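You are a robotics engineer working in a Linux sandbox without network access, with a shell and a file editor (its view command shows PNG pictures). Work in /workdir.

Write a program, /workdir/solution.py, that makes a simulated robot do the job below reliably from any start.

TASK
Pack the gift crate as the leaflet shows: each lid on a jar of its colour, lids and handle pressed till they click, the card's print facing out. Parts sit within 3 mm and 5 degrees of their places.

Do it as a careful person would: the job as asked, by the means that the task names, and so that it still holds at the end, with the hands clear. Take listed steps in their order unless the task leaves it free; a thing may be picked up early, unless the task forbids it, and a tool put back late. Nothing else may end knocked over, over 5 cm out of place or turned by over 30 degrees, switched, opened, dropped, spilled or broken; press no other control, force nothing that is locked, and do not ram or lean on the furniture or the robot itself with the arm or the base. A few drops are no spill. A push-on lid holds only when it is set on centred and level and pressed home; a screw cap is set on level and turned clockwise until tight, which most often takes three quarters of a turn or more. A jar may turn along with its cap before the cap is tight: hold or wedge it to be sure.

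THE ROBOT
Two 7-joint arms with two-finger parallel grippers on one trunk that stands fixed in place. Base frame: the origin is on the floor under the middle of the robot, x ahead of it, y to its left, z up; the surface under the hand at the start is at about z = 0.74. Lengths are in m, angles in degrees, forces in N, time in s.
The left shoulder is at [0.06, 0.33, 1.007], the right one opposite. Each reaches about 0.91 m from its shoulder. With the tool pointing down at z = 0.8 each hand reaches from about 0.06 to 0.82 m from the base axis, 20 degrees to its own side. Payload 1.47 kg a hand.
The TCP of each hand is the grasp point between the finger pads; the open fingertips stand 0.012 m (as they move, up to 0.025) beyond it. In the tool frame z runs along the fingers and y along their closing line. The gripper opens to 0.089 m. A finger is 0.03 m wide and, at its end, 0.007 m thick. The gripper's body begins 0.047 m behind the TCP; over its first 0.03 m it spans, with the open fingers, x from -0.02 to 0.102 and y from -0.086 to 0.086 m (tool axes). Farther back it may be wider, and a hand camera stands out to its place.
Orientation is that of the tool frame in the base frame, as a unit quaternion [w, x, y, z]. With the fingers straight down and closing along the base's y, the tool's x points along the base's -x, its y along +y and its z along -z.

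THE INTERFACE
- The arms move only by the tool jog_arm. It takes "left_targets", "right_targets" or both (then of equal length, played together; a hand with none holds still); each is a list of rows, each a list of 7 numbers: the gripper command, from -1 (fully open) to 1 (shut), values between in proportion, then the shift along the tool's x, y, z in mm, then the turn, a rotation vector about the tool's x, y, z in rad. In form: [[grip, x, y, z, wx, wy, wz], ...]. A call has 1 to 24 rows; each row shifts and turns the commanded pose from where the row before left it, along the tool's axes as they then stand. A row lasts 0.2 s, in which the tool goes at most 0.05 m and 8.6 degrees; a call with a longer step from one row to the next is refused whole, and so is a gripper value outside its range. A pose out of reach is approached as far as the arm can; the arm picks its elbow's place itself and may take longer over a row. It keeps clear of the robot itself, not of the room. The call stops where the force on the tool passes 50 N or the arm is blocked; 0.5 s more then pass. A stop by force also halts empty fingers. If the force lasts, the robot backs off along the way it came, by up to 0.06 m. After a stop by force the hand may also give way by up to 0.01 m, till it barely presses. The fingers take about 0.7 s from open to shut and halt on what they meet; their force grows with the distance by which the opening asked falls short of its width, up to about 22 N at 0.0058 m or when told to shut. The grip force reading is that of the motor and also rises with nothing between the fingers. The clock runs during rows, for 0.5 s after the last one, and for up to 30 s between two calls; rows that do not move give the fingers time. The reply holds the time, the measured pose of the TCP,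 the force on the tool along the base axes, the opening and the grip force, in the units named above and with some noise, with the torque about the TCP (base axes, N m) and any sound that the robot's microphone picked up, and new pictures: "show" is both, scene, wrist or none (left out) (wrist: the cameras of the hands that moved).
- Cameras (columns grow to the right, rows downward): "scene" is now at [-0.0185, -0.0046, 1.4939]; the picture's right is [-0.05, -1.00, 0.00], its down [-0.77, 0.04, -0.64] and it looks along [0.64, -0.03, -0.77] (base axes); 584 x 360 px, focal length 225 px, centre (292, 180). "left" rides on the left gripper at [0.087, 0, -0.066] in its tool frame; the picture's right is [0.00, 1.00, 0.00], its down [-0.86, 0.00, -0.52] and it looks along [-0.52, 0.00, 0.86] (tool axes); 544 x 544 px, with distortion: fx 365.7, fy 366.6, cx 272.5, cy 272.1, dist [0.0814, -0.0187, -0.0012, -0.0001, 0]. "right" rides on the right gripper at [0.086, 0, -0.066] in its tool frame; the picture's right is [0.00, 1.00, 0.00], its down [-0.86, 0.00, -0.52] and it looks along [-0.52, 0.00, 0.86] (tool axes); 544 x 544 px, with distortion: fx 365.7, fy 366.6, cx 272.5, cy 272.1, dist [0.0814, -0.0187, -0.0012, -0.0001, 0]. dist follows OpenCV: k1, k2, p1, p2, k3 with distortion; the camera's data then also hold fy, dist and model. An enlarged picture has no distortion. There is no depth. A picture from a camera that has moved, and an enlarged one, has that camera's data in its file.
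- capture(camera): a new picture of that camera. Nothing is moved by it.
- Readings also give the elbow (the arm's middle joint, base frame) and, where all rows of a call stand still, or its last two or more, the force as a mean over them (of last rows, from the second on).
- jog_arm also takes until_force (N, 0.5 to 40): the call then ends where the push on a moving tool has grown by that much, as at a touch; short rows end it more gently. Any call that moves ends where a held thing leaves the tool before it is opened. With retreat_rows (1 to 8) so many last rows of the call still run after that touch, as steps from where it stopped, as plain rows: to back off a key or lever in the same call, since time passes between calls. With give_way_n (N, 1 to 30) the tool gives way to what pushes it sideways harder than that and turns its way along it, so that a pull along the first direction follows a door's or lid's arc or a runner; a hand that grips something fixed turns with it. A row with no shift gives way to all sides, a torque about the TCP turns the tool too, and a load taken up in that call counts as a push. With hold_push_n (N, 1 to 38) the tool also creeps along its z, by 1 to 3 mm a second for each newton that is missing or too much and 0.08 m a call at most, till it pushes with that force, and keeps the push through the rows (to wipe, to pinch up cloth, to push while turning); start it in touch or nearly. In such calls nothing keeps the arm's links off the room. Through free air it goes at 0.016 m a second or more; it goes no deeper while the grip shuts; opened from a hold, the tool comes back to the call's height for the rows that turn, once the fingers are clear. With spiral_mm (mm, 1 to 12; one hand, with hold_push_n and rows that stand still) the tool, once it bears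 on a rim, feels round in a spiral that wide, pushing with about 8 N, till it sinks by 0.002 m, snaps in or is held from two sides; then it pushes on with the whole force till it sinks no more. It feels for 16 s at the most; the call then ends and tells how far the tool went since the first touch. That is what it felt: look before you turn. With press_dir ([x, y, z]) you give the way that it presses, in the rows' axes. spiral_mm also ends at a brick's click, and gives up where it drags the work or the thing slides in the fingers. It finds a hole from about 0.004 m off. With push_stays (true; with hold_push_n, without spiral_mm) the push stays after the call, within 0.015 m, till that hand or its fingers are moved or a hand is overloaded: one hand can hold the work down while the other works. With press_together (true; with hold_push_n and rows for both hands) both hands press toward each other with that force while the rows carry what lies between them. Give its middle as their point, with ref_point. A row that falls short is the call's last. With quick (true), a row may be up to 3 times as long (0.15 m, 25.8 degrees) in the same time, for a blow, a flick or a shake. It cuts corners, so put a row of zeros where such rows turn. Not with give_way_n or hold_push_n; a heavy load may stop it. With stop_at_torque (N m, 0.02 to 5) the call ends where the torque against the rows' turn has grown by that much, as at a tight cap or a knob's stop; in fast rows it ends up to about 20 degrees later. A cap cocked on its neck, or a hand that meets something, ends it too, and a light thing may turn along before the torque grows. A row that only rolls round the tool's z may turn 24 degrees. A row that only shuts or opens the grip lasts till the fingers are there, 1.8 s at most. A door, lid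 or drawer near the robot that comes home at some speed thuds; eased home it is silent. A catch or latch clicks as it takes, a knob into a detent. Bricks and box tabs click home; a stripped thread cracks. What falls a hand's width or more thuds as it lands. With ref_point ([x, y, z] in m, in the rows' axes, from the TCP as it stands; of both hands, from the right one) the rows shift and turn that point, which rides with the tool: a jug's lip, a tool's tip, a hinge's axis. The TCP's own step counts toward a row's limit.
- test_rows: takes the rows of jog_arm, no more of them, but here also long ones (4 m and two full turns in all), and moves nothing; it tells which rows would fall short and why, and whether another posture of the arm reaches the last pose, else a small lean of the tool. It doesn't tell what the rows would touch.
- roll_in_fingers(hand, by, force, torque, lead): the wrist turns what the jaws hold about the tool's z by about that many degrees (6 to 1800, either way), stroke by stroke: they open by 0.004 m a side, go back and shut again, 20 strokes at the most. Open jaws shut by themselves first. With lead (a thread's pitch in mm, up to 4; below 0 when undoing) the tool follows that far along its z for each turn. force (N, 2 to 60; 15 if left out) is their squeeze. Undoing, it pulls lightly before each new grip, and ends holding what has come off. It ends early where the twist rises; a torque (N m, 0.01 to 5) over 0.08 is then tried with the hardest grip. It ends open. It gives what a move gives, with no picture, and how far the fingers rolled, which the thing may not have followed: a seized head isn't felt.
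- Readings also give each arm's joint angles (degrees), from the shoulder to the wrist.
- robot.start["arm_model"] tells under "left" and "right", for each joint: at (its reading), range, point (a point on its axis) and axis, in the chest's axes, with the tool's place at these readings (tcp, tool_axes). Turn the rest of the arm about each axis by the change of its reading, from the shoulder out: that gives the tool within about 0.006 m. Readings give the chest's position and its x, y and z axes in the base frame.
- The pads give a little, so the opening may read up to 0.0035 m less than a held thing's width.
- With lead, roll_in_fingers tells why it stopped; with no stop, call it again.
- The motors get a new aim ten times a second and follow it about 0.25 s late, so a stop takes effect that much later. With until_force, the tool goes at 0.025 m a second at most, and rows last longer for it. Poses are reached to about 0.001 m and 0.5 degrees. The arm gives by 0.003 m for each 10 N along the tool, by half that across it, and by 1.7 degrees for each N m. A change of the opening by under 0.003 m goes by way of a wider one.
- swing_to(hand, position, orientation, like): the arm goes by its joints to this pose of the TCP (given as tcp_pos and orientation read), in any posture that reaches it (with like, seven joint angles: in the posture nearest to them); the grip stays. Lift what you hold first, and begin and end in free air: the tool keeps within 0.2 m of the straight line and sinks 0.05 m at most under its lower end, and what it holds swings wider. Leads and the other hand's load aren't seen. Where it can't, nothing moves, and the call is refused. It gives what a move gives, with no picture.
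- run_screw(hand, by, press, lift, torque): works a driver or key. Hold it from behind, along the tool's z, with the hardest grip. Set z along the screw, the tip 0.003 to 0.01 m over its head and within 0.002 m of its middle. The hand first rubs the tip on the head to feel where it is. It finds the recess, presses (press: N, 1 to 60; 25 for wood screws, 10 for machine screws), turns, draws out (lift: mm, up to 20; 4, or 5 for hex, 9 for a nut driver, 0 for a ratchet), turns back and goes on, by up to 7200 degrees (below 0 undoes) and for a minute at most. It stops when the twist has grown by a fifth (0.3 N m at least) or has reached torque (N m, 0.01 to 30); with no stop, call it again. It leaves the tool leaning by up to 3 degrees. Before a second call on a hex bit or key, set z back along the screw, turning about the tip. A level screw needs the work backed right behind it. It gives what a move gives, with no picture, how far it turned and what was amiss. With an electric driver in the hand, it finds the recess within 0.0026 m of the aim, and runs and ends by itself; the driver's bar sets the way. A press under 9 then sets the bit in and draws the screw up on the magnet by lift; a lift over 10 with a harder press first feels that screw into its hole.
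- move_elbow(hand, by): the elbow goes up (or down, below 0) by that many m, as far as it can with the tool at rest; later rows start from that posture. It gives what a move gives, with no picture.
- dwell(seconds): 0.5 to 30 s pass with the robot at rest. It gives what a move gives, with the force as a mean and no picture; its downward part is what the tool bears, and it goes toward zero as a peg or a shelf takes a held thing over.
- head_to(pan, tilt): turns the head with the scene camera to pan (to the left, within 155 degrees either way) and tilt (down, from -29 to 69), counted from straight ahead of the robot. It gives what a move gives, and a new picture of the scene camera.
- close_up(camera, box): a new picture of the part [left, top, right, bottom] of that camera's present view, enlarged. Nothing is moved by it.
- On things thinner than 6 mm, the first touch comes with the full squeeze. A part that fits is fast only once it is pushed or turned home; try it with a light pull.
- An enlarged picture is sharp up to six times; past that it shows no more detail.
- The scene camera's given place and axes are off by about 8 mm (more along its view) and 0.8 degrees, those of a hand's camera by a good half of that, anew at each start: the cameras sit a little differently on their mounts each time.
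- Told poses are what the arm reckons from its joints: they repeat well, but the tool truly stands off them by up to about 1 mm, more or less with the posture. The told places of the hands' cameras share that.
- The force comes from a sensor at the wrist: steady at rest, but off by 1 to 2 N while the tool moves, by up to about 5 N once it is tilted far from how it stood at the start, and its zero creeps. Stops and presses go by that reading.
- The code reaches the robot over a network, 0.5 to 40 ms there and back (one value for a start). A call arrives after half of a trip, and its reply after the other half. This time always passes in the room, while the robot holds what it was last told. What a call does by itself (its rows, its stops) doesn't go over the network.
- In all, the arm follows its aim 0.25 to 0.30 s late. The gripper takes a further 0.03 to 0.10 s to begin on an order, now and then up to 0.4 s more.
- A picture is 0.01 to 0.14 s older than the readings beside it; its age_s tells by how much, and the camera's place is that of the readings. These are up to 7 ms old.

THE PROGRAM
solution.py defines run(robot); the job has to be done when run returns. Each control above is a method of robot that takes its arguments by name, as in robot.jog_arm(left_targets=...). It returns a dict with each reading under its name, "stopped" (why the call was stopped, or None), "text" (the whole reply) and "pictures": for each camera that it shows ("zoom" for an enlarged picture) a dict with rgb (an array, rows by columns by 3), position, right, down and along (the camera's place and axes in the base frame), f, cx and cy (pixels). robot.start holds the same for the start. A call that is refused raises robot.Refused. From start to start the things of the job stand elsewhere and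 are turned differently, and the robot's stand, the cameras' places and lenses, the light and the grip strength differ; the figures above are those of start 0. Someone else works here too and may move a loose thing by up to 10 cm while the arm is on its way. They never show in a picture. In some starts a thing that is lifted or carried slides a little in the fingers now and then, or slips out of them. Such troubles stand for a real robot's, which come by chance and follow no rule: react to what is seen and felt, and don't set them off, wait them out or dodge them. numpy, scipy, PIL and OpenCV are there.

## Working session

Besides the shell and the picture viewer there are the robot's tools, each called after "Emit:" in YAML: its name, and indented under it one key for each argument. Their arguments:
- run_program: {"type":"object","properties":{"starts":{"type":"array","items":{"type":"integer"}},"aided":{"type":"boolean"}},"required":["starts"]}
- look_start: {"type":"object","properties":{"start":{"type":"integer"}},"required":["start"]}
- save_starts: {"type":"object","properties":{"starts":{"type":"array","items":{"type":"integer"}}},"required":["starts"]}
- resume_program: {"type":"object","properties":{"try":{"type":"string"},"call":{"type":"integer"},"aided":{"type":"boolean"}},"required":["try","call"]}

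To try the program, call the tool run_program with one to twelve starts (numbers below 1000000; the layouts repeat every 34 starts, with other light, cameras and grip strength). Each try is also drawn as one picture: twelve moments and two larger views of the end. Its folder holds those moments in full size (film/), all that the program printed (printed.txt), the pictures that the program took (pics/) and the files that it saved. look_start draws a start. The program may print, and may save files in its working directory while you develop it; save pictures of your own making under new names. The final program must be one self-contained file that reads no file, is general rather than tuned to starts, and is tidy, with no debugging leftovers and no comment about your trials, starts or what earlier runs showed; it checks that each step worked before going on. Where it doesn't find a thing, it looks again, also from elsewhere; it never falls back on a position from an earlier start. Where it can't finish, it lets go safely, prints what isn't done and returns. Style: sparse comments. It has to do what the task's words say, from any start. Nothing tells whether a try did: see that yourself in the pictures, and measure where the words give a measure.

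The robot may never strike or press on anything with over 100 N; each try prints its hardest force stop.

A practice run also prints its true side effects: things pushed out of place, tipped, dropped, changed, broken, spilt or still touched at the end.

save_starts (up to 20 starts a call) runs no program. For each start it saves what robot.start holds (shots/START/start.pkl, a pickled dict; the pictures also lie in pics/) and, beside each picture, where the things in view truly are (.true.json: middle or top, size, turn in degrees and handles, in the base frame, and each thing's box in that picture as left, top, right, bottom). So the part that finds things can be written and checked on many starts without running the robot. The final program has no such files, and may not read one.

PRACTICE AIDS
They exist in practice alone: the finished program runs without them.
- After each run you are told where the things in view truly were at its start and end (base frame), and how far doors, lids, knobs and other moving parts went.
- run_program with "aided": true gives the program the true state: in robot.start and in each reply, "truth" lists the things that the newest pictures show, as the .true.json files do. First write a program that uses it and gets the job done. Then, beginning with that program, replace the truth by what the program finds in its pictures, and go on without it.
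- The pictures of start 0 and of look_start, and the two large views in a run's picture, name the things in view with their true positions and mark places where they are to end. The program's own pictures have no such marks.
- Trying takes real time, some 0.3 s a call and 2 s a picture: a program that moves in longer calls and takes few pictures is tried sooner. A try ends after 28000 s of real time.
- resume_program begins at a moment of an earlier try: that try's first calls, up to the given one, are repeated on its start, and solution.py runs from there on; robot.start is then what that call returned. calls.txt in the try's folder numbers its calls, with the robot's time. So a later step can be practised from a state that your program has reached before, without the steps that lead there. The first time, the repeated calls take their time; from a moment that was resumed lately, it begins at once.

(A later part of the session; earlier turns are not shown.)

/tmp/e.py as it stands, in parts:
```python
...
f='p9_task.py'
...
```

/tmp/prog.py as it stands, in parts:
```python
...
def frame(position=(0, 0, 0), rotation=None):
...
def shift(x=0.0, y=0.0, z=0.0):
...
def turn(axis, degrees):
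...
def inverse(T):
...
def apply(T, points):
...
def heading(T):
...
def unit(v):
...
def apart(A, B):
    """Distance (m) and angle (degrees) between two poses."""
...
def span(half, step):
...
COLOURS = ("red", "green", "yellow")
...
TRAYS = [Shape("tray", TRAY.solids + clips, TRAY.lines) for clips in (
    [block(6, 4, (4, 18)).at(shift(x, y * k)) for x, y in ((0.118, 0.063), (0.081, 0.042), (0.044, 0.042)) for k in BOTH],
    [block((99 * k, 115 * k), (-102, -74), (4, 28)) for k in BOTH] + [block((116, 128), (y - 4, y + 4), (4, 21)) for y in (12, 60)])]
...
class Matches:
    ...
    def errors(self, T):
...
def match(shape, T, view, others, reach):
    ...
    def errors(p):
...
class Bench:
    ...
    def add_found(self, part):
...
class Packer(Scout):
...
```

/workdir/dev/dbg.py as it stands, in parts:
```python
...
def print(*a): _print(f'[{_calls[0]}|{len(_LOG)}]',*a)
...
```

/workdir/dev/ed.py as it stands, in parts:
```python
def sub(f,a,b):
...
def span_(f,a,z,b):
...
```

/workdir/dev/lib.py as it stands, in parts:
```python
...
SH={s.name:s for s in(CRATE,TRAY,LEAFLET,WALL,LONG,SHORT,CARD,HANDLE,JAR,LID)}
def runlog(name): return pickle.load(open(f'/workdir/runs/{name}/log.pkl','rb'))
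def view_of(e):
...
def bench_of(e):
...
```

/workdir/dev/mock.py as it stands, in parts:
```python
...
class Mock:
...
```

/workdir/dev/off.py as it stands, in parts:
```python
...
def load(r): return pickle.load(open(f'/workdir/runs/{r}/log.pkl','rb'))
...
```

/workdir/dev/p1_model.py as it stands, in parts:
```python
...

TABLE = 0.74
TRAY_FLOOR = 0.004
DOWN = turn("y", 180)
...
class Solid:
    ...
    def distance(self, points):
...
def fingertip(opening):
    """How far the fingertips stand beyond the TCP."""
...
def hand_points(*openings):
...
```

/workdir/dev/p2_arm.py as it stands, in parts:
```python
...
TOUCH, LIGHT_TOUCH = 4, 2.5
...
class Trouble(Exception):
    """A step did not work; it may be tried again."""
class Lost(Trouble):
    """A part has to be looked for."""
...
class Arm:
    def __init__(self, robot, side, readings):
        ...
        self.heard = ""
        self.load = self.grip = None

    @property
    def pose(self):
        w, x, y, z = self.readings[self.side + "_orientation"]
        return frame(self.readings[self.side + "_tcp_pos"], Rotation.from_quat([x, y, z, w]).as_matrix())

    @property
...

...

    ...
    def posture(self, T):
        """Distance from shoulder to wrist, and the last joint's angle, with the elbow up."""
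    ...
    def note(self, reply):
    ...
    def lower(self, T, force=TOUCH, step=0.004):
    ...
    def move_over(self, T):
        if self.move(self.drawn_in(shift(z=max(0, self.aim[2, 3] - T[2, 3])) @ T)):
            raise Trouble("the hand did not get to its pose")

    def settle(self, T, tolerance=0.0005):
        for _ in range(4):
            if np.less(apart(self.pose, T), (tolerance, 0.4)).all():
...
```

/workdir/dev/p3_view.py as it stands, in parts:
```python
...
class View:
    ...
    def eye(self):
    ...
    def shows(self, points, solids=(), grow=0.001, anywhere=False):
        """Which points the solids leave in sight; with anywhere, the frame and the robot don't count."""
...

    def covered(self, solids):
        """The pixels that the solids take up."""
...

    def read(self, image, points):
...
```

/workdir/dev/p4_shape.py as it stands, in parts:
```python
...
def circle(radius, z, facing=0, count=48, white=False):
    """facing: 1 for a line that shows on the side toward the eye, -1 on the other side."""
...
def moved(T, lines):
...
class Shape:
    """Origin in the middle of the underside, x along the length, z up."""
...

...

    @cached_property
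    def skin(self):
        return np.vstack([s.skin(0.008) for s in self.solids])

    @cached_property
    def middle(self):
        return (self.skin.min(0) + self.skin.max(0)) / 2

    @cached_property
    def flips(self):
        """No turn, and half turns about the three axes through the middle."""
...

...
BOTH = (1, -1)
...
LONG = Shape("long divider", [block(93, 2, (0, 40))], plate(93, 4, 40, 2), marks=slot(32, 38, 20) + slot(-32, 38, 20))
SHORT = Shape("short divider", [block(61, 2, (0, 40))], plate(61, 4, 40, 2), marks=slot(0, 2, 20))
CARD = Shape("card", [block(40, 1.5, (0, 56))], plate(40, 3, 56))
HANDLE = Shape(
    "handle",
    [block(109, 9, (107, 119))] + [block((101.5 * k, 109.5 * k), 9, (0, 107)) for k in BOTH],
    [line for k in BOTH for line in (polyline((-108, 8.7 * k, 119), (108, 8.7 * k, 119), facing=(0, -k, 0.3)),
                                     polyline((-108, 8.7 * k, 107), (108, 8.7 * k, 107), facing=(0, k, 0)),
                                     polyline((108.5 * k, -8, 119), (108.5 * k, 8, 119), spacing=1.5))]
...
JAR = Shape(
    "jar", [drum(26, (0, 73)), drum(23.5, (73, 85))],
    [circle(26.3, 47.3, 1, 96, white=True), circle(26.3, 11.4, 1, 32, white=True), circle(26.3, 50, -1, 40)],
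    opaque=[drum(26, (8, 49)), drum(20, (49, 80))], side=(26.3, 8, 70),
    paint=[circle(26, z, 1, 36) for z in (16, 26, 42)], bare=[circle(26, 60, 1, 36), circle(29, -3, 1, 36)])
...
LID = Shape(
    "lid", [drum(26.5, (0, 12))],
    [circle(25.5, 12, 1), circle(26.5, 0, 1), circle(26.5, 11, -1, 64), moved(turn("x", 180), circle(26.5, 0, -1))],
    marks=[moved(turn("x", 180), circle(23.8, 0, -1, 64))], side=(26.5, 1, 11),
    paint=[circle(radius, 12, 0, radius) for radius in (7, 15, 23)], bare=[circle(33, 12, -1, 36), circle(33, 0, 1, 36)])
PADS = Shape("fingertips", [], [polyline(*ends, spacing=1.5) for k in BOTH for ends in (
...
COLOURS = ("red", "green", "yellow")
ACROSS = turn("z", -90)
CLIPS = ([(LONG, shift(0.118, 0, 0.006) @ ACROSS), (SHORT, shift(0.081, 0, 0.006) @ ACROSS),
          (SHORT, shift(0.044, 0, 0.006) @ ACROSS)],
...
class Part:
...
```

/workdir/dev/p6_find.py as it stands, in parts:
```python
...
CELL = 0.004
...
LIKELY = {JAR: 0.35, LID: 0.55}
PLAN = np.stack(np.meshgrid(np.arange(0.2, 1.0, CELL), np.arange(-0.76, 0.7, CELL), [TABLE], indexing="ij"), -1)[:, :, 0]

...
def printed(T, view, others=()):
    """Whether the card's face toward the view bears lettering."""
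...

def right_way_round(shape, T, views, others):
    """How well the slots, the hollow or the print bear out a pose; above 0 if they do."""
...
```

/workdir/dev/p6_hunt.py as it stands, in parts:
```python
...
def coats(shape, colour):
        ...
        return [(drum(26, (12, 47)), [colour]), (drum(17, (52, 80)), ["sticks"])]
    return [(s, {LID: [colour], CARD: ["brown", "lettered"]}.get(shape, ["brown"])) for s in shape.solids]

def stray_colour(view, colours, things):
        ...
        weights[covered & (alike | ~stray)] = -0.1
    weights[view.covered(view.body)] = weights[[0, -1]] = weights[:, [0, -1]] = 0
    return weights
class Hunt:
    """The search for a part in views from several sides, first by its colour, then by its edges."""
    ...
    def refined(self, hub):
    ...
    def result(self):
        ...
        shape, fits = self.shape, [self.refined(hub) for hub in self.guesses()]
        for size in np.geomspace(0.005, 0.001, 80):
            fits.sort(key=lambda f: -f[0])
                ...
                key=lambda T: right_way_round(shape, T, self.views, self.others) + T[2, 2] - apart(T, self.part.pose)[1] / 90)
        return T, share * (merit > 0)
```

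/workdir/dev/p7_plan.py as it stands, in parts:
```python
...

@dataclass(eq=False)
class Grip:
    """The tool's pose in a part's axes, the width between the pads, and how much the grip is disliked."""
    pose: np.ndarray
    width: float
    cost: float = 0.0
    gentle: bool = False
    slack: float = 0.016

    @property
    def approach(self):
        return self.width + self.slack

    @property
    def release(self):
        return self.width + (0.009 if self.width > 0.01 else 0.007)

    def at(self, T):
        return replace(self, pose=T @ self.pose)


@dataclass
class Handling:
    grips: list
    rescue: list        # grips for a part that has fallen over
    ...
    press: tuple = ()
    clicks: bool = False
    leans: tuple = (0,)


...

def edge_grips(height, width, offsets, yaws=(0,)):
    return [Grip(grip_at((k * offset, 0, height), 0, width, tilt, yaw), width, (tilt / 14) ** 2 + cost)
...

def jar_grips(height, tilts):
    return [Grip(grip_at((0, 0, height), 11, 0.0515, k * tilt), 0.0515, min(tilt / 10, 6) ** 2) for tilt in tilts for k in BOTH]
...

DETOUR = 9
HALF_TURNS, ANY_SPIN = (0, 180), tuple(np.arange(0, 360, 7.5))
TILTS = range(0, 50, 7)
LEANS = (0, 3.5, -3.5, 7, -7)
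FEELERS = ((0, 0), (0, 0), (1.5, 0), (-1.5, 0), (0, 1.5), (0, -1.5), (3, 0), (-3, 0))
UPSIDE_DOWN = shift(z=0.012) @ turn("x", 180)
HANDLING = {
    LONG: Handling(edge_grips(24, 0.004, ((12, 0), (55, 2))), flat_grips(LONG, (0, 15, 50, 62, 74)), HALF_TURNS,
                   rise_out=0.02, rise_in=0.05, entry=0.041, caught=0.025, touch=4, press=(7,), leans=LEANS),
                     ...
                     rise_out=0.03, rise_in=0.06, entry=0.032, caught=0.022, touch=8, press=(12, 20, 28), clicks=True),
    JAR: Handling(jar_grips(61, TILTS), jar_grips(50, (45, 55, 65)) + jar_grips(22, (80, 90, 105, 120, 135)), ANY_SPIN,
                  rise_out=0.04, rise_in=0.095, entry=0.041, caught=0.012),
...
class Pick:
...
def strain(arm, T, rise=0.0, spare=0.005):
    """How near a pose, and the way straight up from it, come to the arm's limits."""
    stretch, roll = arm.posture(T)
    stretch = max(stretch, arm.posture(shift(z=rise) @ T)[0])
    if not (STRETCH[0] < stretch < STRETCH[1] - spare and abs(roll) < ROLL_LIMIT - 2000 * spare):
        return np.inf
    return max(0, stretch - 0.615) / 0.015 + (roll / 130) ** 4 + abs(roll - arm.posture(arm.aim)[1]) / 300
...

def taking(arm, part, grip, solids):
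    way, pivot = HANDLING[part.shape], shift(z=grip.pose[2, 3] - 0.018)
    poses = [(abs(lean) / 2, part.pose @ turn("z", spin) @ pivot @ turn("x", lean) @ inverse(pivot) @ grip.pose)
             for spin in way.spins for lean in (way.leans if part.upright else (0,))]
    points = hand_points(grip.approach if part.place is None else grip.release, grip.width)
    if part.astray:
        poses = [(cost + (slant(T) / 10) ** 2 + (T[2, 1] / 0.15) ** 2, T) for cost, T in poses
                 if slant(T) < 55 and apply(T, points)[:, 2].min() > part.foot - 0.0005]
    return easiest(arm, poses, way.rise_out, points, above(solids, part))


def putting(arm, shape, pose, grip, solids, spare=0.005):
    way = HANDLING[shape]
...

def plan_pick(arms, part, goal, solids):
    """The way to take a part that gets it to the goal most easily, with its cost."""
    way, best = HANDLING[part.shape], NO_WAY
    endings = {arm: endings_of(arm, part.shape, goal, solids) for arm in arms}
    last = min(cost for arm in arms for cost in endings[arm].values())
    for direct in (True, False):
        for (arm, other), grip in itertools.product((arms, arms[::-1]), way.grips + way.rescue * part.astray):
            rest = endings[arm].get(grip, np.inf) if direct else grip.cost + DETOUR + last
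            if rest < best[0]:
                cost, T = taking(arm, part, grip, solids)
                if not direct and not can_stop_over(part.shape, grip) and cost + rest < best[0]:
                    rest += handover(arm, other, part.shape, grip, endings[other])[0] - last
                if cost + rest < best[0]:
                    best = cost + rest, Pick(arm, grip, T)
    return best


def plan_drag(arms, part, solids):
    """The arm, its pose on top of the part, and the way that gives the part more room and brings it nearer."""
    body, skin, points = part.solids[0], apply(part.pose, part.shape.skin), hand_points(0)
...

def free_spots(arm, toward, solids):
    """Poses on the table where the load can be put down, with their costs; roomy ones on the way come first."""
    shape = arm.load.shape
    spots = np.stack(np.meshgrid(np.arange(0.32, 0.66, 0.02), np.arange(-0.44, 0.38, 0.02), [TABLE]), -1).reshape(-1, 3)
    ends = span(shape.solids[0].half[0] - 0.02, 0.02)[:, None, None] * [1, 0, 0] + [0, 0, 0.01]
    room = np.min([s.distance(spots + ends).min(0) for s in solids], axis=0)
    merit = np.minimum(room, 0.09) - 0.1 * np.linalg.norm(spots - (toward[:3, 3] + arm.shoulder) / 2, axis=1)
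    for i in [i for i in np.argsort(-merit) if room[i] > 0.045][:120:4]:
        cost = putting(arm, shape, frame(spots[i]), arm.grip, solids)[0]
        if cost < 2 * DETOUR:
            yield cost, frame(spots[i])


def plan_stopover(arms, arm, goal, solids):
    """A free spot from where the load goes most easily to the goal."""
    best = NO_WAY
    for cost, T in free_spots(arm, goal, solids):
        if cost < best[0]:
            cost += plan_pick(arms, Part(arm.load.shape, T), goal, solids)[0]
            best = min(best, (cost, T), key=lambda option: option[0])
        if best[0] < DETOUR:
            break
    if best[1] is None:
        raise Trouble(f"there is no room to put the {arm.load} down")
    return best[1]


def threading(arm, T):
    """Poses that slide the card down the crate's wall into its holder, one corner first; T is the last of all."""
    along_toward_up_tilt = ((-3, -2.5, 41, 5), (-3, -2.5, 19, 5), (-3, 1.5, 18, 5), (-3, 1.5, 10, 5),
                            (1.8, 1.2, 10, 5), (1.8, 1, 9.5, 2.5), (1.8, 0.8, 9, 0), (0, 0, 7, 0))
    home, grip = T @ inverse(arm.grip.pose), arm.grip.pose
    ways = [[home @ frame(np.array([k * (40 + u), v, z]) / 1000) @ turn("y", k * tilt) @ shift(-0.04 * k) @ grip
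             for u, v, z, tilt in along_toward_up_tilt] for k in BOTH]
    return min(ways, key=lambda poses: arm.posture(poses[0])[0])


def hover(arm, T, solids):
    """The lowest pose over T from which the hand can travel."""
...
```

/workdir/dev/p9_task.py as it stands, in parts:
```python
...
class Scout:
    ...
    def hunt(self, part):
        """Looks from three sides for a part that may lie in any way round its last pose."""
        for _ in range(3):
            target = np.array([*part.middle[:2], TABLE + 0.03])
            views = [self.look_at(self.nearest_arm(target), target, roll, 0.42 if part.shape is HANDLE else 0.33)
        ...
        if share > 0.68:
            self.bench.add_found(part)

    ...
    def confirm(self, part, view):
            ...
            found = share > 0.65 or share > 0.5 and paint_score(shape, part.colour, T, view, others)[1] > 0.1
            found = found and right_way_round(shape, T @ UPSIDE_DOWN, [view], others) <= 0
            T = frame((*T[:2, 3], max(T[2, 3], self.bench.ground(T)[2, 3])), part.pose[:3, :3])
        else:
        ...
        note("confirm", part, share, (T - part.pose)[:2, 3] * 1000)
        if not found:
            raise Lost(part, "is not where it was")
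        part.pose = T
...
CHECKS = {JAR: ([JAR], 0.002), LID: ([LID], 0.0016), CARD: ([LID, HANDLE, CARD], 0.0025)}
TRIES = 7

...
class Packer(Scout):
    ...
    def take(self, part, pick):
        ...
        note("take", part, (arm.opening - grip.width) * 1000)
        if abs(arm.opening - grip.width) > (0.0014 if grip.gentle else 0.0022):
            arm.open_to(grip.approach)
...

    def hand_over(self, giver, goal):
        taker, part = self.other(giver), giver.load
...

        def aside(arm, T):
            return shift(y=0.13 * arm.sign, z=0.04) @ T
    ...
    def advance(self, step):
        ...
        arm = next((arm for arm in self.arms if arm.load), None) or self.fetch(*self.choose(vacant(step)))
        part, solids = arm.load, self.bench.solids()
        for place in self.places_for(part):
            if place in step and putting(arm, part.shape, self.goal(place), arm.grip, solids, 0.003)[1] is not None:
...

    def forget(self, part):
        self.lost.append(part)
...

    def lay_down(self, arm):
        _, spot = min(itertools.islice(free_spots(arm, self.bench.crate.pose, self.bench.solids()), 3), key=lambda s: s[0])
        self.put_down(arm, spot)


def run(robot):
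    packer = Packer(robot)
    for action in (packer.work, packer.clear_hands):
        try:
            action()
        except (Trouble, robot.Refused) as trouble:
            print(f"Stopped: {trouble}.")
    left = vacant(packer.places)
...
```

View /workdir/pics/m.png

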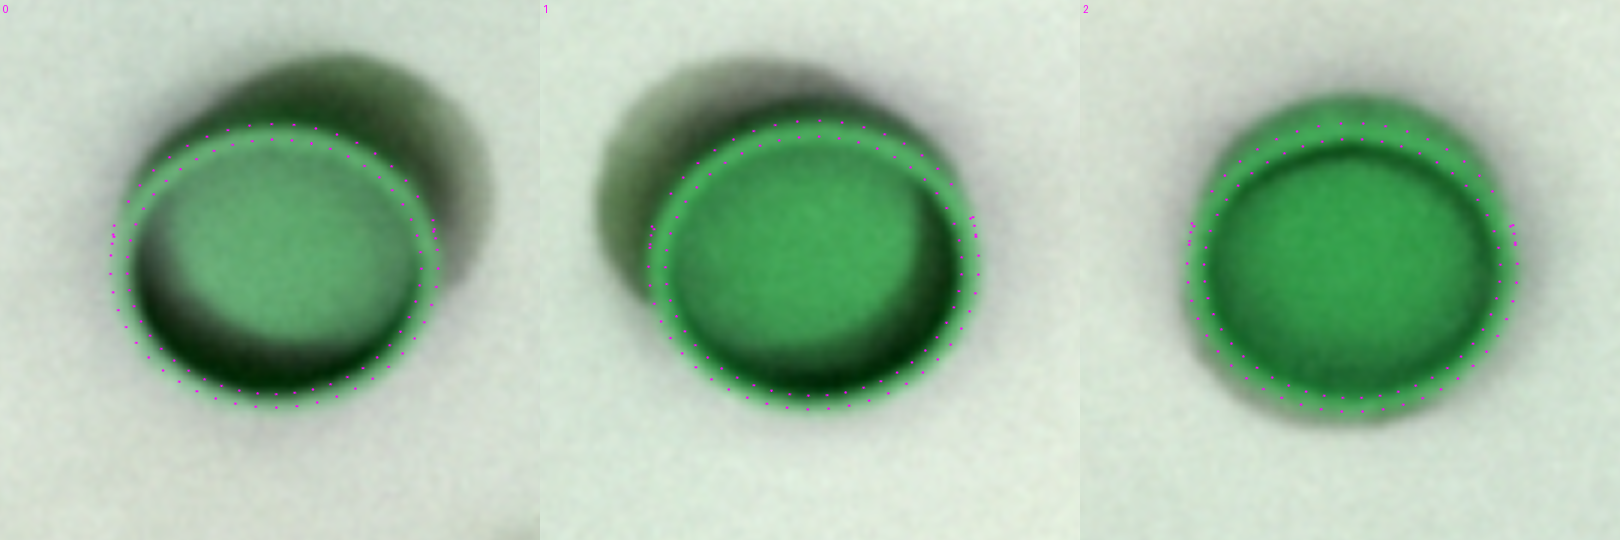

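```bash
cd /workdir/dev; rm -rf /tmp/dev_bak5; cp -r . /tmp/dev_bak5; grep -n "upright\|leans\|\.gentle\|UPSIDE_DOWN" p[0-9]_*.py; cat > _e.py <<'EOF'
from ed import *
# shapes
sub('p4_shape.py','''    [circle(25.5, 12, 1), circle(26.5, 0, 1), circle(26.5, 11, -1, 64), moved(turn("x", 180), circle(26.5, 0, -1))],
    marks=[moved(turn("x", 180), circle(23.8, 0, -1, 64))], side=(26.5, 1, 11),
''','''    [circle(25.5, 12, 1), circle(26.5, 0, 1), circle(26.5, 11, -1, 64), moved(turn("x", 180), circle(26.5, 0, -1)),
     circle(23.8, 0)],
    side=(26.5, 1, 11),
''')
sub('p4_shape.py','''    @property
    def upright(self):
        return self.pose[2, 2] > 0.997

''','')
sub('p3_view.py','''    def covered(self, solids):''','''    @cached_property
    def on_table(self):
        """The pixels that do not look past the table's near edge."""
        u, v = np.meshgrid(*[(np.arange(n) - c) / f for n, c, f in zip(self.size, self.centre, self.focal)])
        x, _, z = np.moveaxis(np.stack([u, v, np.ones_like(u)], -1) @ self.pose[:3, :3].T, -1, 0)
        return x * (self.eye[2] - TABLE) - z * (self.eye[0] - TABLE_EDGE) > 0

    def covered(self, solids):''')
sub('p1_model.py','TABLE = 0.74\n','TABLE, TABLE_EDGE = 0.74, 0.25\n')
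sub('p6_find.py','np.arange(0.2, 1.0, CELL)','np.arange(TABLE_EDGE, 1.0, CELL)')
span_('p6_find.py','def right_way_round(',None,'''def hollow(T, view, others=()):
    """How much darker a lid's underside is along its wall than on its rim and in its middle."""
    rings = [apply(T, circle(radius, 0)[:, :3]) for radius in (25, 22, 8)]
    rim, wall, middle = (np.log(view.read(view.smooth, ring).max(-1)) for ring in rings)
    return ((np.minimum(rim, middle) - wall - 0.07) * view.shows(rings[1], others)).mean()


def right_way_round(shape, T, views, others):
    """How well the slots, the hollow or the print bear out a pose; above 0 if they do."""
    merit = 0
    for view in views:
        _, front, up = unit(apply(inverse(T), view.eye))
        if shape is CARD and abs(front) > 0.3 and view.shows(apply(T, shape.skin), others).mean() > 0.5:
            merit += 10 * front * (-1 if printed(T, view, others) else 1)
        elif shape is LID and abs(up) > 0.5:
            merit += 100 * (hollow(T, view, others) if up < 0 else -hollow(T @ UPSIDE_DOWN, view, others))
        elif shape.marks:
            marks = match(Shape("marks", shape.solids, shape.marks), T, view, others, 1)
            merit += (np.abs(marks.errors(T)) < 1).sum() - 0.4 * marks.sought
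    return merit
''')
sub('p4_shape.py','ACROSS = turn("z", -90)\n','ACROSS, UPSIDE_DOWN = turn("z", -90), LID.flips[1]\n')
sub('p7_plan.py','UPSIDE_DOWN = shift(z=0.012) @ turn("x", 180)\n','')
sub('p6_hunt.py','CARD: ["brown", "lettered"]','CARD: ["brown", "sticks", "lettered"]')
sub('p6_hunt.py','''    weights[view.covered(view.body)] =''','''    weights[stray & ~view.on_table] = -0.1
    weights[view.covered(view.body)] =''')
sub('p6_hunt.py','''        for size in np.geomspace(0.005, 0.001, 80):''','''        fits += [self.refined(hub @ turn("x", 180)) for _, hub, _ in sorted(fits, key=lambda f: -f[0])[:5]]
        for size in np.geomspace(0.005, 0.001, 80):''')
sub('p6_hunt.py','return T, share * (merit > 0)','return T, share * (merit > 0 and hub[0, 3] > TABLE_EDGE)')

# grips
span_('p7_plan.py','@dataclass(eq=False)\nclass Grip:','@dataclass\nclass Handling','''@dataclass(eq=False)
class Grip:
    """The tool's pose in a part's axes, the width between the pads, and how much the grip is disliked."""
    pose: np.ndarray
    width: float
    cost: float = 0.0
    slack: float = 0.016
    leans: tuple = (0,)     # at which the fingers may come to a plate; shutting them straightens it
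    gentle: bool = False
    rough: bool = False     # it leaves in doubt how the part sits

    @property
    def approach(self):
        return self.width + self.slack

    @property
    def release(self):
        return self.width + (0.018 if self.rough else 0.009 if self.width > 0.01 else 0.007)

    def at(self, T):
        return replace(self, pose=T @ self.pose)


''')
sub('p7_plan.py','''    clicks: bool = False
    leans: tuple = (0,)
''','''    clicks: bool = False
''')
span_('p7_plan.py','def edge_grips(','def jar_grips','''def mirrored(*values):
    return sorted({*values, *(-value for value in values)}, key=abs)


def top_grips(height, width, offsets, yaws=(0,), leans=mirrored(0, 3.5, 7)):
    return [Grip(grip_at((k * offset, 0, height), 0, width, tilt, yaw), width, (tilt / 14) ** 2 + cost, leans=leans)
            for offset, cost in offsets for k in BOTH[:1 + (offset > 0)] for tilt in span(30, 10) for yaw in yaws]


def pinches(shape, offsets):
    """Grips on the faces of a plate that leans, stands on its head or has little room."""
    _, half_width, half_height = shape.solids[0].half
    kinds = (13, 0.016, (0, 8, 16, 25), 0), (13, 0.026, (35, 45), 0), (7, 0.008, (0, 8, 16), DETOUR)
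    return [Grip(flip @ grip_at((x, 0, 2000 * half_height - depth), 0, 2 * half_width, tilt), 2 * half_width,
                 DETOUR + cost + (tilt / 14) ** 2 + abs(x) / 30, slack, mirrored(*leans))
            for flip in shape.flips[:None if shape is CARD else 2] for depth, slack, leans, cost in kinds
            for x in mirrored(*offsets) for tilt in mirrored(0, 15, 30)]


def flat_grips(shape, offsets, rolls=(0, 14, 28)):
    """Grips from edge to edge on a plate or bar that lies on its side, level or sloping."""
    body, grips = shape.solids[0], []
    faces = BOTH[:1 + (shape is CARD)]
    for face, roll, yaw, x, tilt in itertools.product(faces, mirrored(*rolls), HALF_TURNS, mirrored(*offsets), mirrored(0, 10, 20)):
        lying = turn("x", 90 * face + roll)
        _, across, up = np.abs(lying[:3, :3]) @ body.half
        pose = body.pose @ lying @ shift(z=-up) @ low_grip(x, max(0.5, 1000 * body.half[1] - 5), 2 * across, tilt, yaw)
        grips.append(Grip(pose, 2 * across, DETOUR + (tilt / 8) ** 2 + abs(roll) / 3, 0.011, gentle=shape is CARD, rough=roll != 0))
    return grips


''')
sub('p7_plan.py','LEANS = (0, 3.5, -3.5, 7, -7)\n','')
span_('p7_plan.py','    LONG: Handling(','    JAR: Handling(','''    LONG: Handling(top_grips(24, 0.004, ((12, 0), (55, 2))),
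                   flat_grips(LONG, (0, 15, 42, 62, 80)) + pinches(LONG, (12, 55, 72, 86)), HALF_TURNS,
                   rise_out=0.02, rise_in=0.05, entry=0.041, caught=0.025, touch=4, press=(7,)),
    SHORT: Handling(top_grips(24, 0.004, ((26, 0), (38, 1))),
                    flat_grips(SHORT, (0, 20, 35, 48)) + pinches(SHORT, (22, 40, 55)), HALF_TURNS,
                    rise_out=0.02, rise_in=0.05, entry=0.041, caught=0.018, touch=4, press=(7,)),
    CARD: Handling(top_grips(48, 0.003, ((0, 0), (32, 0.5)), HALF_TURNS),
                   flat_grips(CARD, (0, 15, 28)) + pinches(CARD, (0, 30)), (0,),
                   rise_out=0.02, rise_in=0.06, entry=0.008, caught=0.005),
    HANDLE: Handling(top_grips(100, 0.018, ((0, 0), (55, 3)), leans=(0,)), flat_grips(HANDLE, (0, 50), (0, 20)), HALF_TURNS,
                     rise_out=0.03, rise_in=0.06, entry=0.032, caught=0.022, touch=8, press=(12, 20, 28), clicks=True),
''')
span_('p7_plan.py','def taking(','def putting(','''def taking(arm, part, grip, solids):
    way, pivot = HANDLING[part.shape], frame(apply(grip.pose, (0, 0, fingertip(grip.width) - 0.006)))
    poses = [(abs(lean) / 2, part.pose @ turn("z", spin) @ pivot @ turn("x", lean) @ inverse(pivot) @ grip.pose)
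             for spin in way.spins for lean in grip.leans]
    points = hand_points(grip.approach if part.place is None else grip.release, grip.width)
    if part.astray:
        poses = [(cost + (slant(T) / 10) ** 2 + (T[2, 1] / 0.15) ** 2, T) for cost, T in poses
                 if slant(T) < 55 and (points @ T[2, :3]).min() + T[2, 3] > part.foot - 0.0005]
    return easiest(arm, poses, way.rise_out, points, solids)


''')
span_('p7_plan.py','def plan_pick(','def plan_drag(','''def plan_pick(arms, part, goal, solids):
    """The way to take a part that gets it to the goal most easily, with its cost."""
    way, best, near = HANDLING[part.shape], NO_WAY, above(solids, part)
    endings = {arm: endings_of(arm, part.shape, goal, solids) for arm in arms}
    last = min(cost for arm in arms for cost in endings[arm].values())
    grips = way.grips + sorted(way.rescue * part.astray, key=lambda grip: (grip.rough, grip.cost))
    for direct, grip, (arm, other) in itertools.product((True, False), grips, (arms, arms[::-1])):
        rest = endings[arm].get(grip, np.inf) if direct else grip.cost + DETOUR + last + LAYING * grip.rough
        if rest < best[0]:
            cost, T = taking(arm, part, grip, near)
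            if not (direct or grip.rough or can_stop_over(part.shape, grip)) and cost + rest < best[0]:
                passing = handover(arm, other, part.shape, grip, endings[other])[0] - last
                rest += min(passing, LAYING) if part.astray else passing
            if cost + rest < best[0]:
                best = cost + rest, Pick(arm, grip, T)
    return best


''')
sub('p7_plan.py','DETOUR = 9\n','DETOUR, LAYING = 9, 50\n')
span_('p7_plan.py','def free_spots(','def threading(','''def free_spots(arm, toward, solids):
    """Poses on the table with room for the load; roomy ones on the way come first."""
    half = arm.load.shape.solids[0].half[0]
    xs = np.arange(TABLE_EDGE + 0.04 + half, 0.66, 0.02)
    spots = np.stack(np.meshgrid(xs, np.arange(-0.44, 0.38, 0.02), [TABLE]), -1).reshape(-1, 3)
    ends = span(half - 0.02, 0.02)[:, None, None] * [1, 0, 0] + [0, 0, 0.01]
    room = np.min([s.distance(spots + ends).min(0) for s in solids], axis=0)
    merit = np.minimum(room, 0.09) - 0.1 * np.linalg.norm(spots - (toward[:3, 3] + arm.shoulder) / 2, axis=1)
    return [frame(spots[i]) for i in np.argsort(-merit) if room[i] > 0.045][:120:4]


def plan_stopover(arms, arm, goal, solids):
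    """A free spot from where the load goes most easily to the goal."""
    shape, best = arm.load.shape, NO_WAY
    for T in free_spots(arm, goal, solids):
        cost = putting(arm, shape, T, arm.grip, solids)[0]
        if cost < min(best[0], 2 * DETOUR):
            best = min(best, (cost + plan_pick(arms, Part(shape, T), goal, solids)[0], T), key=lambda option: option[0])
        if best[0] < DETOUR:
            break
    if best[1] is None:
        raise Trouble(f"there is no room to put the {arm.load} down")
    return best[1]


def plan_laying(arm, solids):
    """The tool's pose with its load resting on a free spot, whichever way up it is in the fingers."""
    ways_up = [turn(axis, angle) @ arm.grip.pose for axis in "xy" for angle in (90, -90, 180)]
    hand = arm.grip.pose if slant(arm.grip.pose) < 50 else min(ways_up, key=slant)
    skin = apply(hand @ inverse(arm.grip.pose), arm.load.shape.skin)
    hand = frame(-np.r_[skin.mean(0)[:2], apply(hand, arm.points)[:, 2].min()]) @ hand
    poses = [(i / 3 + abs(np.sin(np.radians(yaw))) * 3, spot @ turn("z", yaw) @ hand)
             for i, spot in enumerate(free_spots(arm, MEETING, solids)) for yaw in range(0, 360, 45)]
    T = easiest(arm, poses, 0.05, arm.points, solids)[1]
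    return shift(z=TABLE - apply(arm.aim, arm.points)[:, 2].min()) @ arm.aim if T is None else T


''')
sub('p7_plan.py','''    stretch, roll = arm.posture(T)
    stretch = max(''','''    stretch, roll = arm.posture(T)
    if any(np.less(apart(T, barred), (0.02, 12)).all() for barred in arm.barred):
        return np.inf
    stretch = max(''')
sub('p2_arm.py','''        self.load = self.grip = None
''','''        self.load = self.grip = None
        self.barred = []
''')
sub('p2_arm.py','''@ T)):
            raise Trouble("the hand did not get to its pose")

    def settle''','''@ T)):
            self.barred.append(T)
            raise Trouble("the hand did not get to its pose")

    def settle''')

# task
span_('p9_task.py','''        for _ in range(3):
            target = np.array([*part.middle''','''            self.bench.add_found(part)''','''        for distance, enough in ((0.33, 0.72), (0.26, 0.68), (0.23, 0.6)):
            target = np.array([*part.middle[:2], TABLE + 0.03])
            views = [self.look_at(self.nearest_arm(target), target, roll, distance + 0.09 * (part.shape is HANDLE))
                     for roll in (-110, 0, 110)]
            T, share = Hunt(part, views, self.bench.things).result()
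            note("hunt", part, share, apply(T, part.shape.middle) * 1000, np.degrees(np.arccos(T[2, 2])))
            part = Part(part.shape, T, part.colour)
            if share < 0.3 or share > enough and np.linalg.norm((part.middle - target)[:2]) < 0.1:
                break
        if share > enough:
''')
sub('p9_task.py','''            found = found and right_way_round(shape, T @ UPSIDE_DOWN, [view], others) <= 0
''','')
sub('p9_task.py','''        if not found:
            raise Lost(part, "is not where it was")''','''        if not found or shape is LID and right_way_round(shape, T, [view], others) < 0:
            raise Lost(part, "is not where it was")''')
sub('p9_task.py','''if abs(arm.opening - grip.width) > (0.0014 if grip.gentle else 0.0022):''','''if abs(arm.opening - grip.width) > (0.009 if grip.rough else 0.0014 if grip.gentle else 0.0022):''')
span_('p9_task.py','    def hand_over(self, giver, goal):','        def aside','''    def lay_down(self, arm):
        T = plan_laying(arm, self.bench.solids())
        self.travel(arm, T)
        arm.move_over(T)
        if not arm.lower(shift(z=0.02) @ T):
            arm.lower(shift(z=-0.02) @ T, LIGHT_TOUCH, 0.0015)
        self.let_go(arm, arm.load_pose)

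    def hand_over(self, giver, pose, grip):
        taker, part = self.other(giver), giver.load

''')
span_('p9_task.py','''        part, solids = arm.load, self.bench.solids()
        for place in self.places_for''','    def forget(','''        part, grip, other, solids = arm.load, arm.grip, self.other(arm), self.bench.solids()
        for place in self.places_for(part):
            if place in step and not grip.rough and putting(arm, part.shape, self.goal(place), grip, solids, 0.003)[1] is not None:
                self.seat(arm, place)
                if part.shape in (LONG, SHORT):
                    self.press_down(arm, place)
                return
        goal = self.goal_of(part)
        if can_stop_over(part.shape, grip) or part.shape is not step[0].shape and slant(grip.pose) < 70:
            self.put_down(arm, plan_stopover(self.arms, arm, goal, solids))
        elif plan := not grip.rough and handover(arm, other, part.shape, grip, endings_of(other, part.shape, goal, solids))[1]:
            self.hand_over(arm, *plan)
        else:
            self.lay_down(arm)
            raise Lost(part, "had to be laid down")

''')
span_('p9_task.py','''
    def lay_down(self, arm):
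        _, spot''','\n\ndef run(','')
sub('p9_task.py','TRIES = 7','TRIES = 10')
EOF
python _e.py; ./build.sh dbg; tail -30 p9_task.py; cat mock.py | head -80
```

```text
p2_arm.py:35:    """Poses from A (left out) to B; whatever is upright in the hand at both ends stays so."""
p4_shape.py:28:    """The edges of an upright plate."""
p4_shape.py:183:    def upright(self):
p7_plan.py:30:    spins: tuple        # turns about its upright that leave the part the same
p7_plan.py:38:    leans: tuple = (0,)
p7_plan.py:62:    upright = edge_grips(1000 * (body.pose[2, 3] + body.half[2]) - 14, 2 * body.half[1], [(x, DETOUR) for x in offsets], HALF_TURNS)
p7_plan.py:63:    grips = [grip.at(body.pose @ turn("y", 180) @ inverse(body.pose)) for grip in upright if shape is not HANDLE]
p7_plan.py:84:UPSIDE_DOWN = shift(z=0.012) @ turn("x", 180)
p7_plan.py:87:                   rise_out=0.02, rise_in=0.05, entry=0.041, caught=0.025, touch=4, press=(7,), leans=LEANS),
p7_plan.py:89:                    rise_out=0.02, rise_in=0.05, entry=0.041, caught=0.018, touch=4, press=(7,), leans=LEANS),
p7_plan.py:91:                   rise_out=0.02, rise_in=0.06, entry=0.008, caught=0.005, leans=LEANS),
p7_plan.py:96:    LID: Handling(lid_grips(TILTS), [grip.at(UPSIDE_DOWN) for grip in lid_grips(TILTS[:5], DETOUR)], ANY_SPIN,
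p7_plan.py:152:             for spin in way.spins for lean in (way.leans if part.upright else (0,))]
p9_task.py:169:            found = found and right_way_round(shape, T @ UPSIDE_DOWN, [view], others) <= 0
p9_task.py:307:        arm.open_to(grip.width - 0.002 if grip.gentle else 0)
p9_task.py:309:        if abs(arm.opening - grip.width) > (0.0014 if grip.gentle else 0.0022):
2245 ../solution.py
        raise Trouble("too many tries")

    def work(self):
        self.get_ready()
        for _ in range(2 * len(self.places)):
            step = next((step for step in self.steps if vacant(step)), None)
            if not step:
                return
            left = len(vacant(step))
            self.keep_trying(lambda: self.advance(step), lambda: len(vacant(step)) < left)
            if not vacant(step) and step[0].shape in CHECKS:
                self.keep_trying(lambda: self.set_right(*CHECKS[step[0].shape]))

    def clear_hands(self):
        """Puts down what a hand still holds and parks both arms."""
        for arm in self.arms:
            if arm.load:
                self.lay_down(arm)
        self.park()


def run(robot):
    packer = Packer(robot)
    for action in (packer.work, packer.clear_hands):
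        try:
            action()
        except (Trouble, robot.Refused) as trouble:
            print(f"Stopped: {trouble}.")
    left = vacant(packer.places)
    print("Not packed: " + ", ".join(map(str, left)) + "." if left else "The crate is packed.")
# logic test without pictures: perception replaced by the truth
from lib import *
class Refused(Exception): pass
class Mock:
    Refused=Refused
    def __init__(s):
        s.T={'left':tool_pose((.41,.21,1.03),0),'right':tool_pose((.43,-.17,1.06),0)};s.w={'left':.0888,'right':.0888};s.n=0;s.pk=None
        pic=dict(right=[1,0,0],down=[0,1,0],along=[0,0,1],position=[0,0,0])
        s.start={**FR.start,**s.rd(),'chest position':[0,0,1.007],'pictures':{'left':pic,'right':pic}}
    def rd(s,**k):
        d={'stopped':None,'t':0,**k};s.n+=1
        for h in s.T:
            x,y,z,w=Rotation.from_matrix(s.T[h][:3,:3]).as_quat();d[h+'_orientation']=[w,x,y,z];d[h+'_tcp_pos']=s.T[h][:3,3].tolist();d[h+'_width']=s.w[h]
        return d
    def jog_arm(s,left_targets=None,right_targets=None,until_force=None):
        h='left' if left_targets else 'right';arm=s.pk.arms[h=='right'];rows=left_targets or right_targets;assert len(rows)<=24
        for r in rows:
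            assert np.linalg.norm(r[1:4])<=50 and np.linalg.norm(r[4:])<np.radians(8.6),r
            s.T[h]=s.T[h]@twist([*np.divide(r[1:4],1000),*r[4:]]);s.w[h]=max((1-r[0])*.0444,s.hold.get(h,0) if r[0]>-1 else 0)
            if until_force and arm.load:
                P=s.T[h]@inverse(arm.grip.pose);g=[p for st in s.pk.steps for p in st if not p.part and str(p)==str(arm.load) and np.linalg.norm((s.pk.bench.crate.pose@p.pose-P)[:2,3])<.004]
                z=(s.pk.bench.crate.pose@g[0].pose)[2,3] if g else TABLE
                if P[2,3]<z: s.T[h]=shift(z=z-P[2,3])@s.T[h];return s.rd(stopped='touch',heard='snap')
        return s.rd()
    def swing_to(s,hand,position,orientation,like):
        s.T[hand]=frame(position,Rotation.from_quat(orientation[1:]+orientation[:1]).as_matrix());return s.rd()
    hold={}
class P2(Packer):
    def look(s,arm,wide=True):
        if wide and not arm.load: arm.open_to(MAX_OPENING)
        return type('V',(),{'shows':lambda s,p:np.ones(len(p),bool)})()
    def get_bearings(s,pan): s.park()
    def survey(s,*a): pass
    def look_at_clips(s,*a): pass
    def look_again(s,lost): s.park()
    def confirm(s,*a): pass
    def measure_crate(s,*a): pass
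    def measure_packed(s,place,v):
        if place.shape is LID and not getattr(s,'once',0): s.once=1;s.settle_in(place,shift(.003)@place.part.pose)
        return True
    def measure_load(s,*a,**k): pass
    def show_load(s,arm):
        try: Packer.show_load(s,arm)
        except (AttributeError,TypeError):
            o=s.other(arm);print('  show: clearance',round(clearance(apply(o.pose,o.points),hand_solids(arm.pose,arm.opening),.2),3),np.round(o.posture(o.pose),2),np.round(arm.posture(arm.pose),2))
    def take(s,part,pick): s.robot.hold[pick.arm.side]=pick.grip.width;return Packer.take(s,part,pick)
    def put_down(s,arm,T): print('put down',arm.load,T[:2,3]);Packer.put_down(s,arm,T)
    def hand_over(s,arm,T): print('hand over',arm.load);Packer.hand_over(s,arm,T)
Bench.update=lambda s,v:None
def mock(s):
    P=true_parts(one(s));R=Mock();pk=P2(R);R.pk=pk;B=pk.bench
    for a in pk.arms:a.camera.mount=frame((.087,0,-.066),np.array([[0,1,0],[-.855,0,-.519],[-.519,0,.855]]).T)
    B.crate=P[0];B.trays=[Part(sh,p.pose) for sh,p in zip(TRAYS,[p for p in P if p.shape is TRAY])];B.furniture=[P[-1],Part(WALL,frame(P[-1].pose[:3,3]))];B.parts=[p for p in P[1:] if p.shape not in(TRAY,LEAFLET)]
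    for sh,c in B.missing():
        xy=max(((x,y) for x in np.arange(.35,.6,.03) for y in np.arange(-.4,.3,.03)),key=lambda p:clearance(np.array([[*p,.75]]),B.solids(),.2));B.parts.append(Part(sh,shift(*xy,TABLE),c))
    return pk
if __name__=='__main__':
  for s in map(int,sys.argv[1:]):
    pk=mock(s);t=time.time();pk.work();print(s,'calls',pk.robot.n,round(time.time()-t))
```

```bash
cd /workdir/dev; sed -i 's/def hand_over(s,arm,T): print(.hand over.,arm.load);Packer.hand_over(s,arm,T)/def hand_over(s,arm,*a): print("hand over",arm.load);Packer.hand_over(s,arm,*a)/' mock.py; cat > t24.py <<'EOF'
# replay hunts of flat parts and plan their rescue: args: glob, kinds, part k of n
from mock import *
import re
def cases(pat,kinds):
    for d in sorted(glob.glob(f'/workdir/runs/{pat}/notes.txt')):
        n=d.split('/')[-2]
        for l in open(d):
            m=re.match(r'\[\d+\|(\d+)\] hunt (.*?) ([\d.]+) \[(.*)\] ([\d.]+)',l)
            if m and any(k in m[2] for k in kinds): yield n,int(m[1]),m[2],float(m[3]),np.array(m[4].split(),float)/1000,float(m[5])
def setup(n,i,name,mid,redo=False,_c={}):
    if n not in _c: _c.clear();_c[n]=runlog(n)
    L=_c[n];e=L[i-1];B=bench_of(e);B.furniture=B.furniture[:2];B.trays=[Part(s,p.pose) for s,p in zip(TRAYS,B.trays)]
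    col=name.split()[0] if name.split()[0] in COLOURS else '';sh=SH[name.split()[-1] if col else name];f=f'/tmp/hh_{n}_{i}.pkl'
    if redo or not os.path.exists(f): pickle.dump(Hunt(Part(sh,frame(mid-sh.middle),col),[view_of(x) for x in L[i-3:i]],B.things).result(),open(f,'wb'))
    T,share=pickle.load(open(f,'rb'));part=Part(sh,T,col);B.add_found(part)
    pk=Packer(Mock());pk.robot.pk=pk;pk.bench=B;B.arms=pk.arms
    for a in pk.arms:a.camera.mount=frame((.087,0,-.066),np.array([[0,1,0],[-.855,0,-.519],[-.519,0,.855]]).T)
    return pk,part,share,e
if __name__=='__main__':
  k,N=map(int,sys.argv[3:5])
  for j,(n,i,name,sh0,mid,tilt) in enumerate(cases(sys.argv[1],sys.argv[2].split(','))):
    if j%N!=k: continue
    pk,part,share,e=setup(n,i,name,mid,'redo' in sys.argv);B=pk.bench;T=part.pose
    t=[t for t in e['truth'] if name.split()[-1] in t['name'].split()];t=min(t,key=lambda t:np.linalg.norm(t['centre']-part.middle),default=None)
    s=f"{n}:{i} {name} {sh0:.2f}>{share:.2f} {(part.middle*1000).round()} tilt {np.degrees(np.arccos(T[2,2])):.0f} hd {heading(T):.0f}"+(f" err {np.linalg.norm(t['centre']-part.middle)*1000:.0f}/{t['tilt']}" if t else '')
    if share>.6 and part.astray:
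        t0=time.time();c,pick=plan_pick(pk.arms,part,pk.goal_of(part),B.solids(part))
        s+=f' | cost {c:.0f} '+(f"{pick.arm.side} slant {slant(pick.pose):.0f} grip {slant(pick.grip.pose):.0f} w{pick.grip.width*1000:.0f} sl{pick.grip.slack*1000:.0f} lean {apart(part.pose@pick.grip.pose,pick.pose)[1]:.0f} {'ROUGH' if pick.grip.rough else ''}" if pick else 'NONE')+f' {time.time()-t0:.0f}s'
    print(s,flush=True)
EOF
export OMP_NUM_THREADS=1; (timeout 570 python t24.py '02[1-4]_*' divider,card,handle 0 2 > /tmp/a0.txt 2>&1 & timeout 570 python t24.py '02[1-4]_*' divider,card,handle 1 2 > /tmp/a1.txt 2>&1; wait); sort /tmp/a0.txt /tmp/a1.txt
```

```text
021_start15:16 short divider 0.87>0.83 [677. 311. 763.] tilt 93 hd 90 err 2/90 | cost inf NONE 0s
021_start15:22 short divider 0.92>0.92 [655. 320. 766.] tilt 179 hd -90 err 2/0 | cost 25 left slant 1 grip 180 w4 sl16 lean 180  1s
021_start15:34 short divider 0.92>0.93 [681. 310. 762.] tilt 90 hd 89 err 1/90 | cost inf NONE 0s
021_start15:86 short divider 0.84>0.84 [ 388. -318.  741.] tilt 89 hd -89 err 1/90 | cost 23 right slant 1 grip 90 w40 sl11 lean 0  7s
021_start43:18 short divider 0.92>0.94 [654. 232. 767.] tilt 0 hd -90 err 1/0 | cost inf NONE 0s
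021_start43:77 card 0.96>0.96 [ 732. -313.  775.] tilt 0 hd -90 err 1/0 | cost 5 right slant 0 grip 0 w3 sl16 lean 0  0s
022_start70:14 long divider 0.49>0.63 [826. 176. 747.] tilt 95 hd 82 err 6/111 | cost inf NONE 0s
022_start70:25 long divider 0.83>0.82 [826. 176. 752.] tilt 106 hd 82 err 1/111 | cost inf NONE 0s
022_start71:21 short divider 0.91>0.91 [725. 225. 755.] tilt 89 hd 88 err 1/90 | cost 26 left slant 3 grip 90 w40 sl11 lean 180  1s
022_start74:109 handle 0.95>0.95 [ 628. -362.  782.] tilt 90 hd -3 | cost 26 right slant 6 grip 90 w12 sl11 lean 0  3s
022_start74:118 card 0.92>0.93 [ 692. -251.  747.] tilt 91 hd 5 err 2/90 | cost inf NONE 0s
022_start74:17 short divider 0.89>0.89 [663. 224. 762.] tilt 93 hd 85 err 2/90 | cost inf NONE 0s
022_start75:15 long divider 0.76>0.76 [767. 229. 749.] tilt 107 hd -90 err 1/112 | cost inf NONE 0s
022_start76:14 long divider 0.94>0.94 [717. 258. 763.] tilt 0 hd -90 err 1/0 | cost 25 left slant 30 grip 30 w4 sl16 lean 0  4s
022_start76:25 short divider 0.92>0.93 [626. 272. 762.] tilt 27 hd -79 err 1/27 | cost inf NONE 0s
022_start81:15 long divider 0.92>0.92 [728. 202. 766.] tilt 0 hd 90 err 1/0 | cost 1 left slant 0 grip 0 w4 sl16 lean 0  0s
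022_start81:24 short divider 0.87>0.87 [681. 211. 764.] tilt 10 hd -87 err 0/11 | cost inf NONE 2s
023_start70:14 long divider 0.87>0.87 [796. 182. 762.] tilt 92 hd -76 err 0/90 | cost inf NONE 0s
023_start70:17 long divider 0.84>0.84 [789. 205. 761.] tilt 65 hd -76 err 1/64 | cost 78 left slant 12 grip 76 w40 sl11 lean 0 ROUGH 1s
023_start70:20 long divider 0.87>0.87 [790. 209. 762.] tilt 64 hd -76 err 0/64 | cost 78 left slant 13 grip 76 w40 sl11 lean 0 ROUGH 1s
023_start70:24 long divider 0.85>0.85 [789. 212. 761.] tilt 65 hd -76 err 1/64 | cost 79 left slant 12 grip 76 w40 sl11 lean 0 ROUGH 1s
023_start70:27 long divider 0.91>0.89 [790. 217. 762.] tilt 78 hd -75 err 0/75 | cost 26 left slant 12 grip 90 w40 sl11 lean 0  2s
023_start70:42 card 0.90>0.88 [ 786. -361.  776.] tilt 19 hd -90 err 5/18 | cost 10 right slant 12 grip 0 w3 sl16 lean 7  0s
023_start71:14 long divider 0.92>0.92 [744. 213. 765.] tilt 0 hd -89 err 1/0 | cost 1 left slant 0 grip 0 w4 sl16 lean 180  0s
023_start71:28 card 0.81>0.80 [ 710. -271.  750.] tilt 110 hd 89 err 6/69 | cost inf NONE 0s
023_start71:31 card 0.57>0.57 [ 722. -271.  766.] tilt 29 hd 65 err 16/69
023_start71:34 card 0.77>0.77 [ 709. -272.  753.] tilt 113 hd 89 err 2/69 | cost inf NONE 0s
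023_start71:37 card 0.59>0.58 [ 733. -256.  750.] tilt 96 hd -90 err 27/68
023_start71:40 card 0.77>0.66 [ 722. -274.  770.] tilt 32 hd -92 err 17/68 | cost 52 right slant 12 grip 15 w3 sl26 lean 35  15s
023_start71:43 card 0.59>0.60 [ 730. -274.  749.] tilt 72 hd 90 err 19/68 | cost inf NONE 0s
023_start71:46 card 0.66>0.82 [ 711. -272.  756.] tilt 114 hd 86 err 1/68 | cost inf NONE 0s
023_start71:49 card 0.82>0.83 [ 711. -273.  757.] tilt 120 hd 89 err 2/68 | cost inf NONE 0s
023_start71:52 card 0.85>0.93 [ 716. -275.  757.] tilt 113 hd 87 err 2/67 | cost 82 right slant 9 grip 104 w55 sl11 lean 0 ROUGH 0s
023_start71:55 card 0.58>0.70 [ 714. -276.  754.] tilt 109 hd 85 err 3/67 | cost inf NONE 0s
023_start71:58 card 0.71>0.80 [ 714. -274.  758.] tilt 120 hd 88 err 2/67 | cost inf NONE 0s
023_start74:14 long divider 0.95>0.95 [715. 226. 765.] tilt 0 hd -90 err 1/0 | cost 30 left slant 0 grip 0 w4 sl16 lean 180  8s
023_start74:17 long divider 0.77>0.75 [676. 226. 760.] tilt 42 hd 90 err 2/41 | cost 50 left slant 7 grip 0 w4 sl26 lean 35  10s
023_start74:27 card 0.93>0.95 [ 715. -299.  773.] tilt 0 hd -91 err 2/0 | cost 3 right slant 0 grip 0 w3 sl16 lean 0  0s
023_start75:15 long divider 0.73>0.73 [765. 227. 749.] tilt 108 hd -90 err 1/113 | cost inf NONE 0s
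023_start75:19 long divider 0.77>0.77 [759. 231. 751.] tilt 116 hd -90 err 1/115 | cost inf NONE 1s
023_start75:23 long divider 0.74>0.74 [747. 236. 751.] tilt 116 hd -89 err 1/115 | cost inf NONE 1s
023_start75:27 long divider 0.78>0.78 [746. 242. 751.] tilt 116 hd -89 err 1/115 | cost inf NONE 1s
023_start75:31 long divider 0.74>0.74 [745. 254. 751.] tilt 116 hd -88 err 1/116 | cost inf NONE 1s
023_start75:35 long divider 0.74>0.75 [743. 271. 751.] tilt 117 hd -86 err 1/116 | cost inf NONE 1s
023_start75:55 long divider 0.72>0.73 [738. 292. 751.] tilt 117 hd -84 err 1/116 | cost 58 left slant 18 grip 180 w4 sl26 lean 180  1s
023_start75:62 card 0.95>0.95 [ 733. -296.  775.] tilt 0 hd -90 err 1/0 | cost 3 right slant 0 grip 0 w3 sl16 lean 0  0s
024_start6:28 card 0.70>0.92 [ 338. -109.  743.] tilt 89 hd -1 err 3/90 | cost 25 left slant 2 grip 90 w56 sl11 lean 0  4s
024_start6:31 card 0.83>0.00 [-185. -109.  844.] tilt 63 hd -13 err 535/90
024_start6:34 card 0.98>0.00 [-395. -111.  764.] tilt 84 hd 77 err 735/90
```

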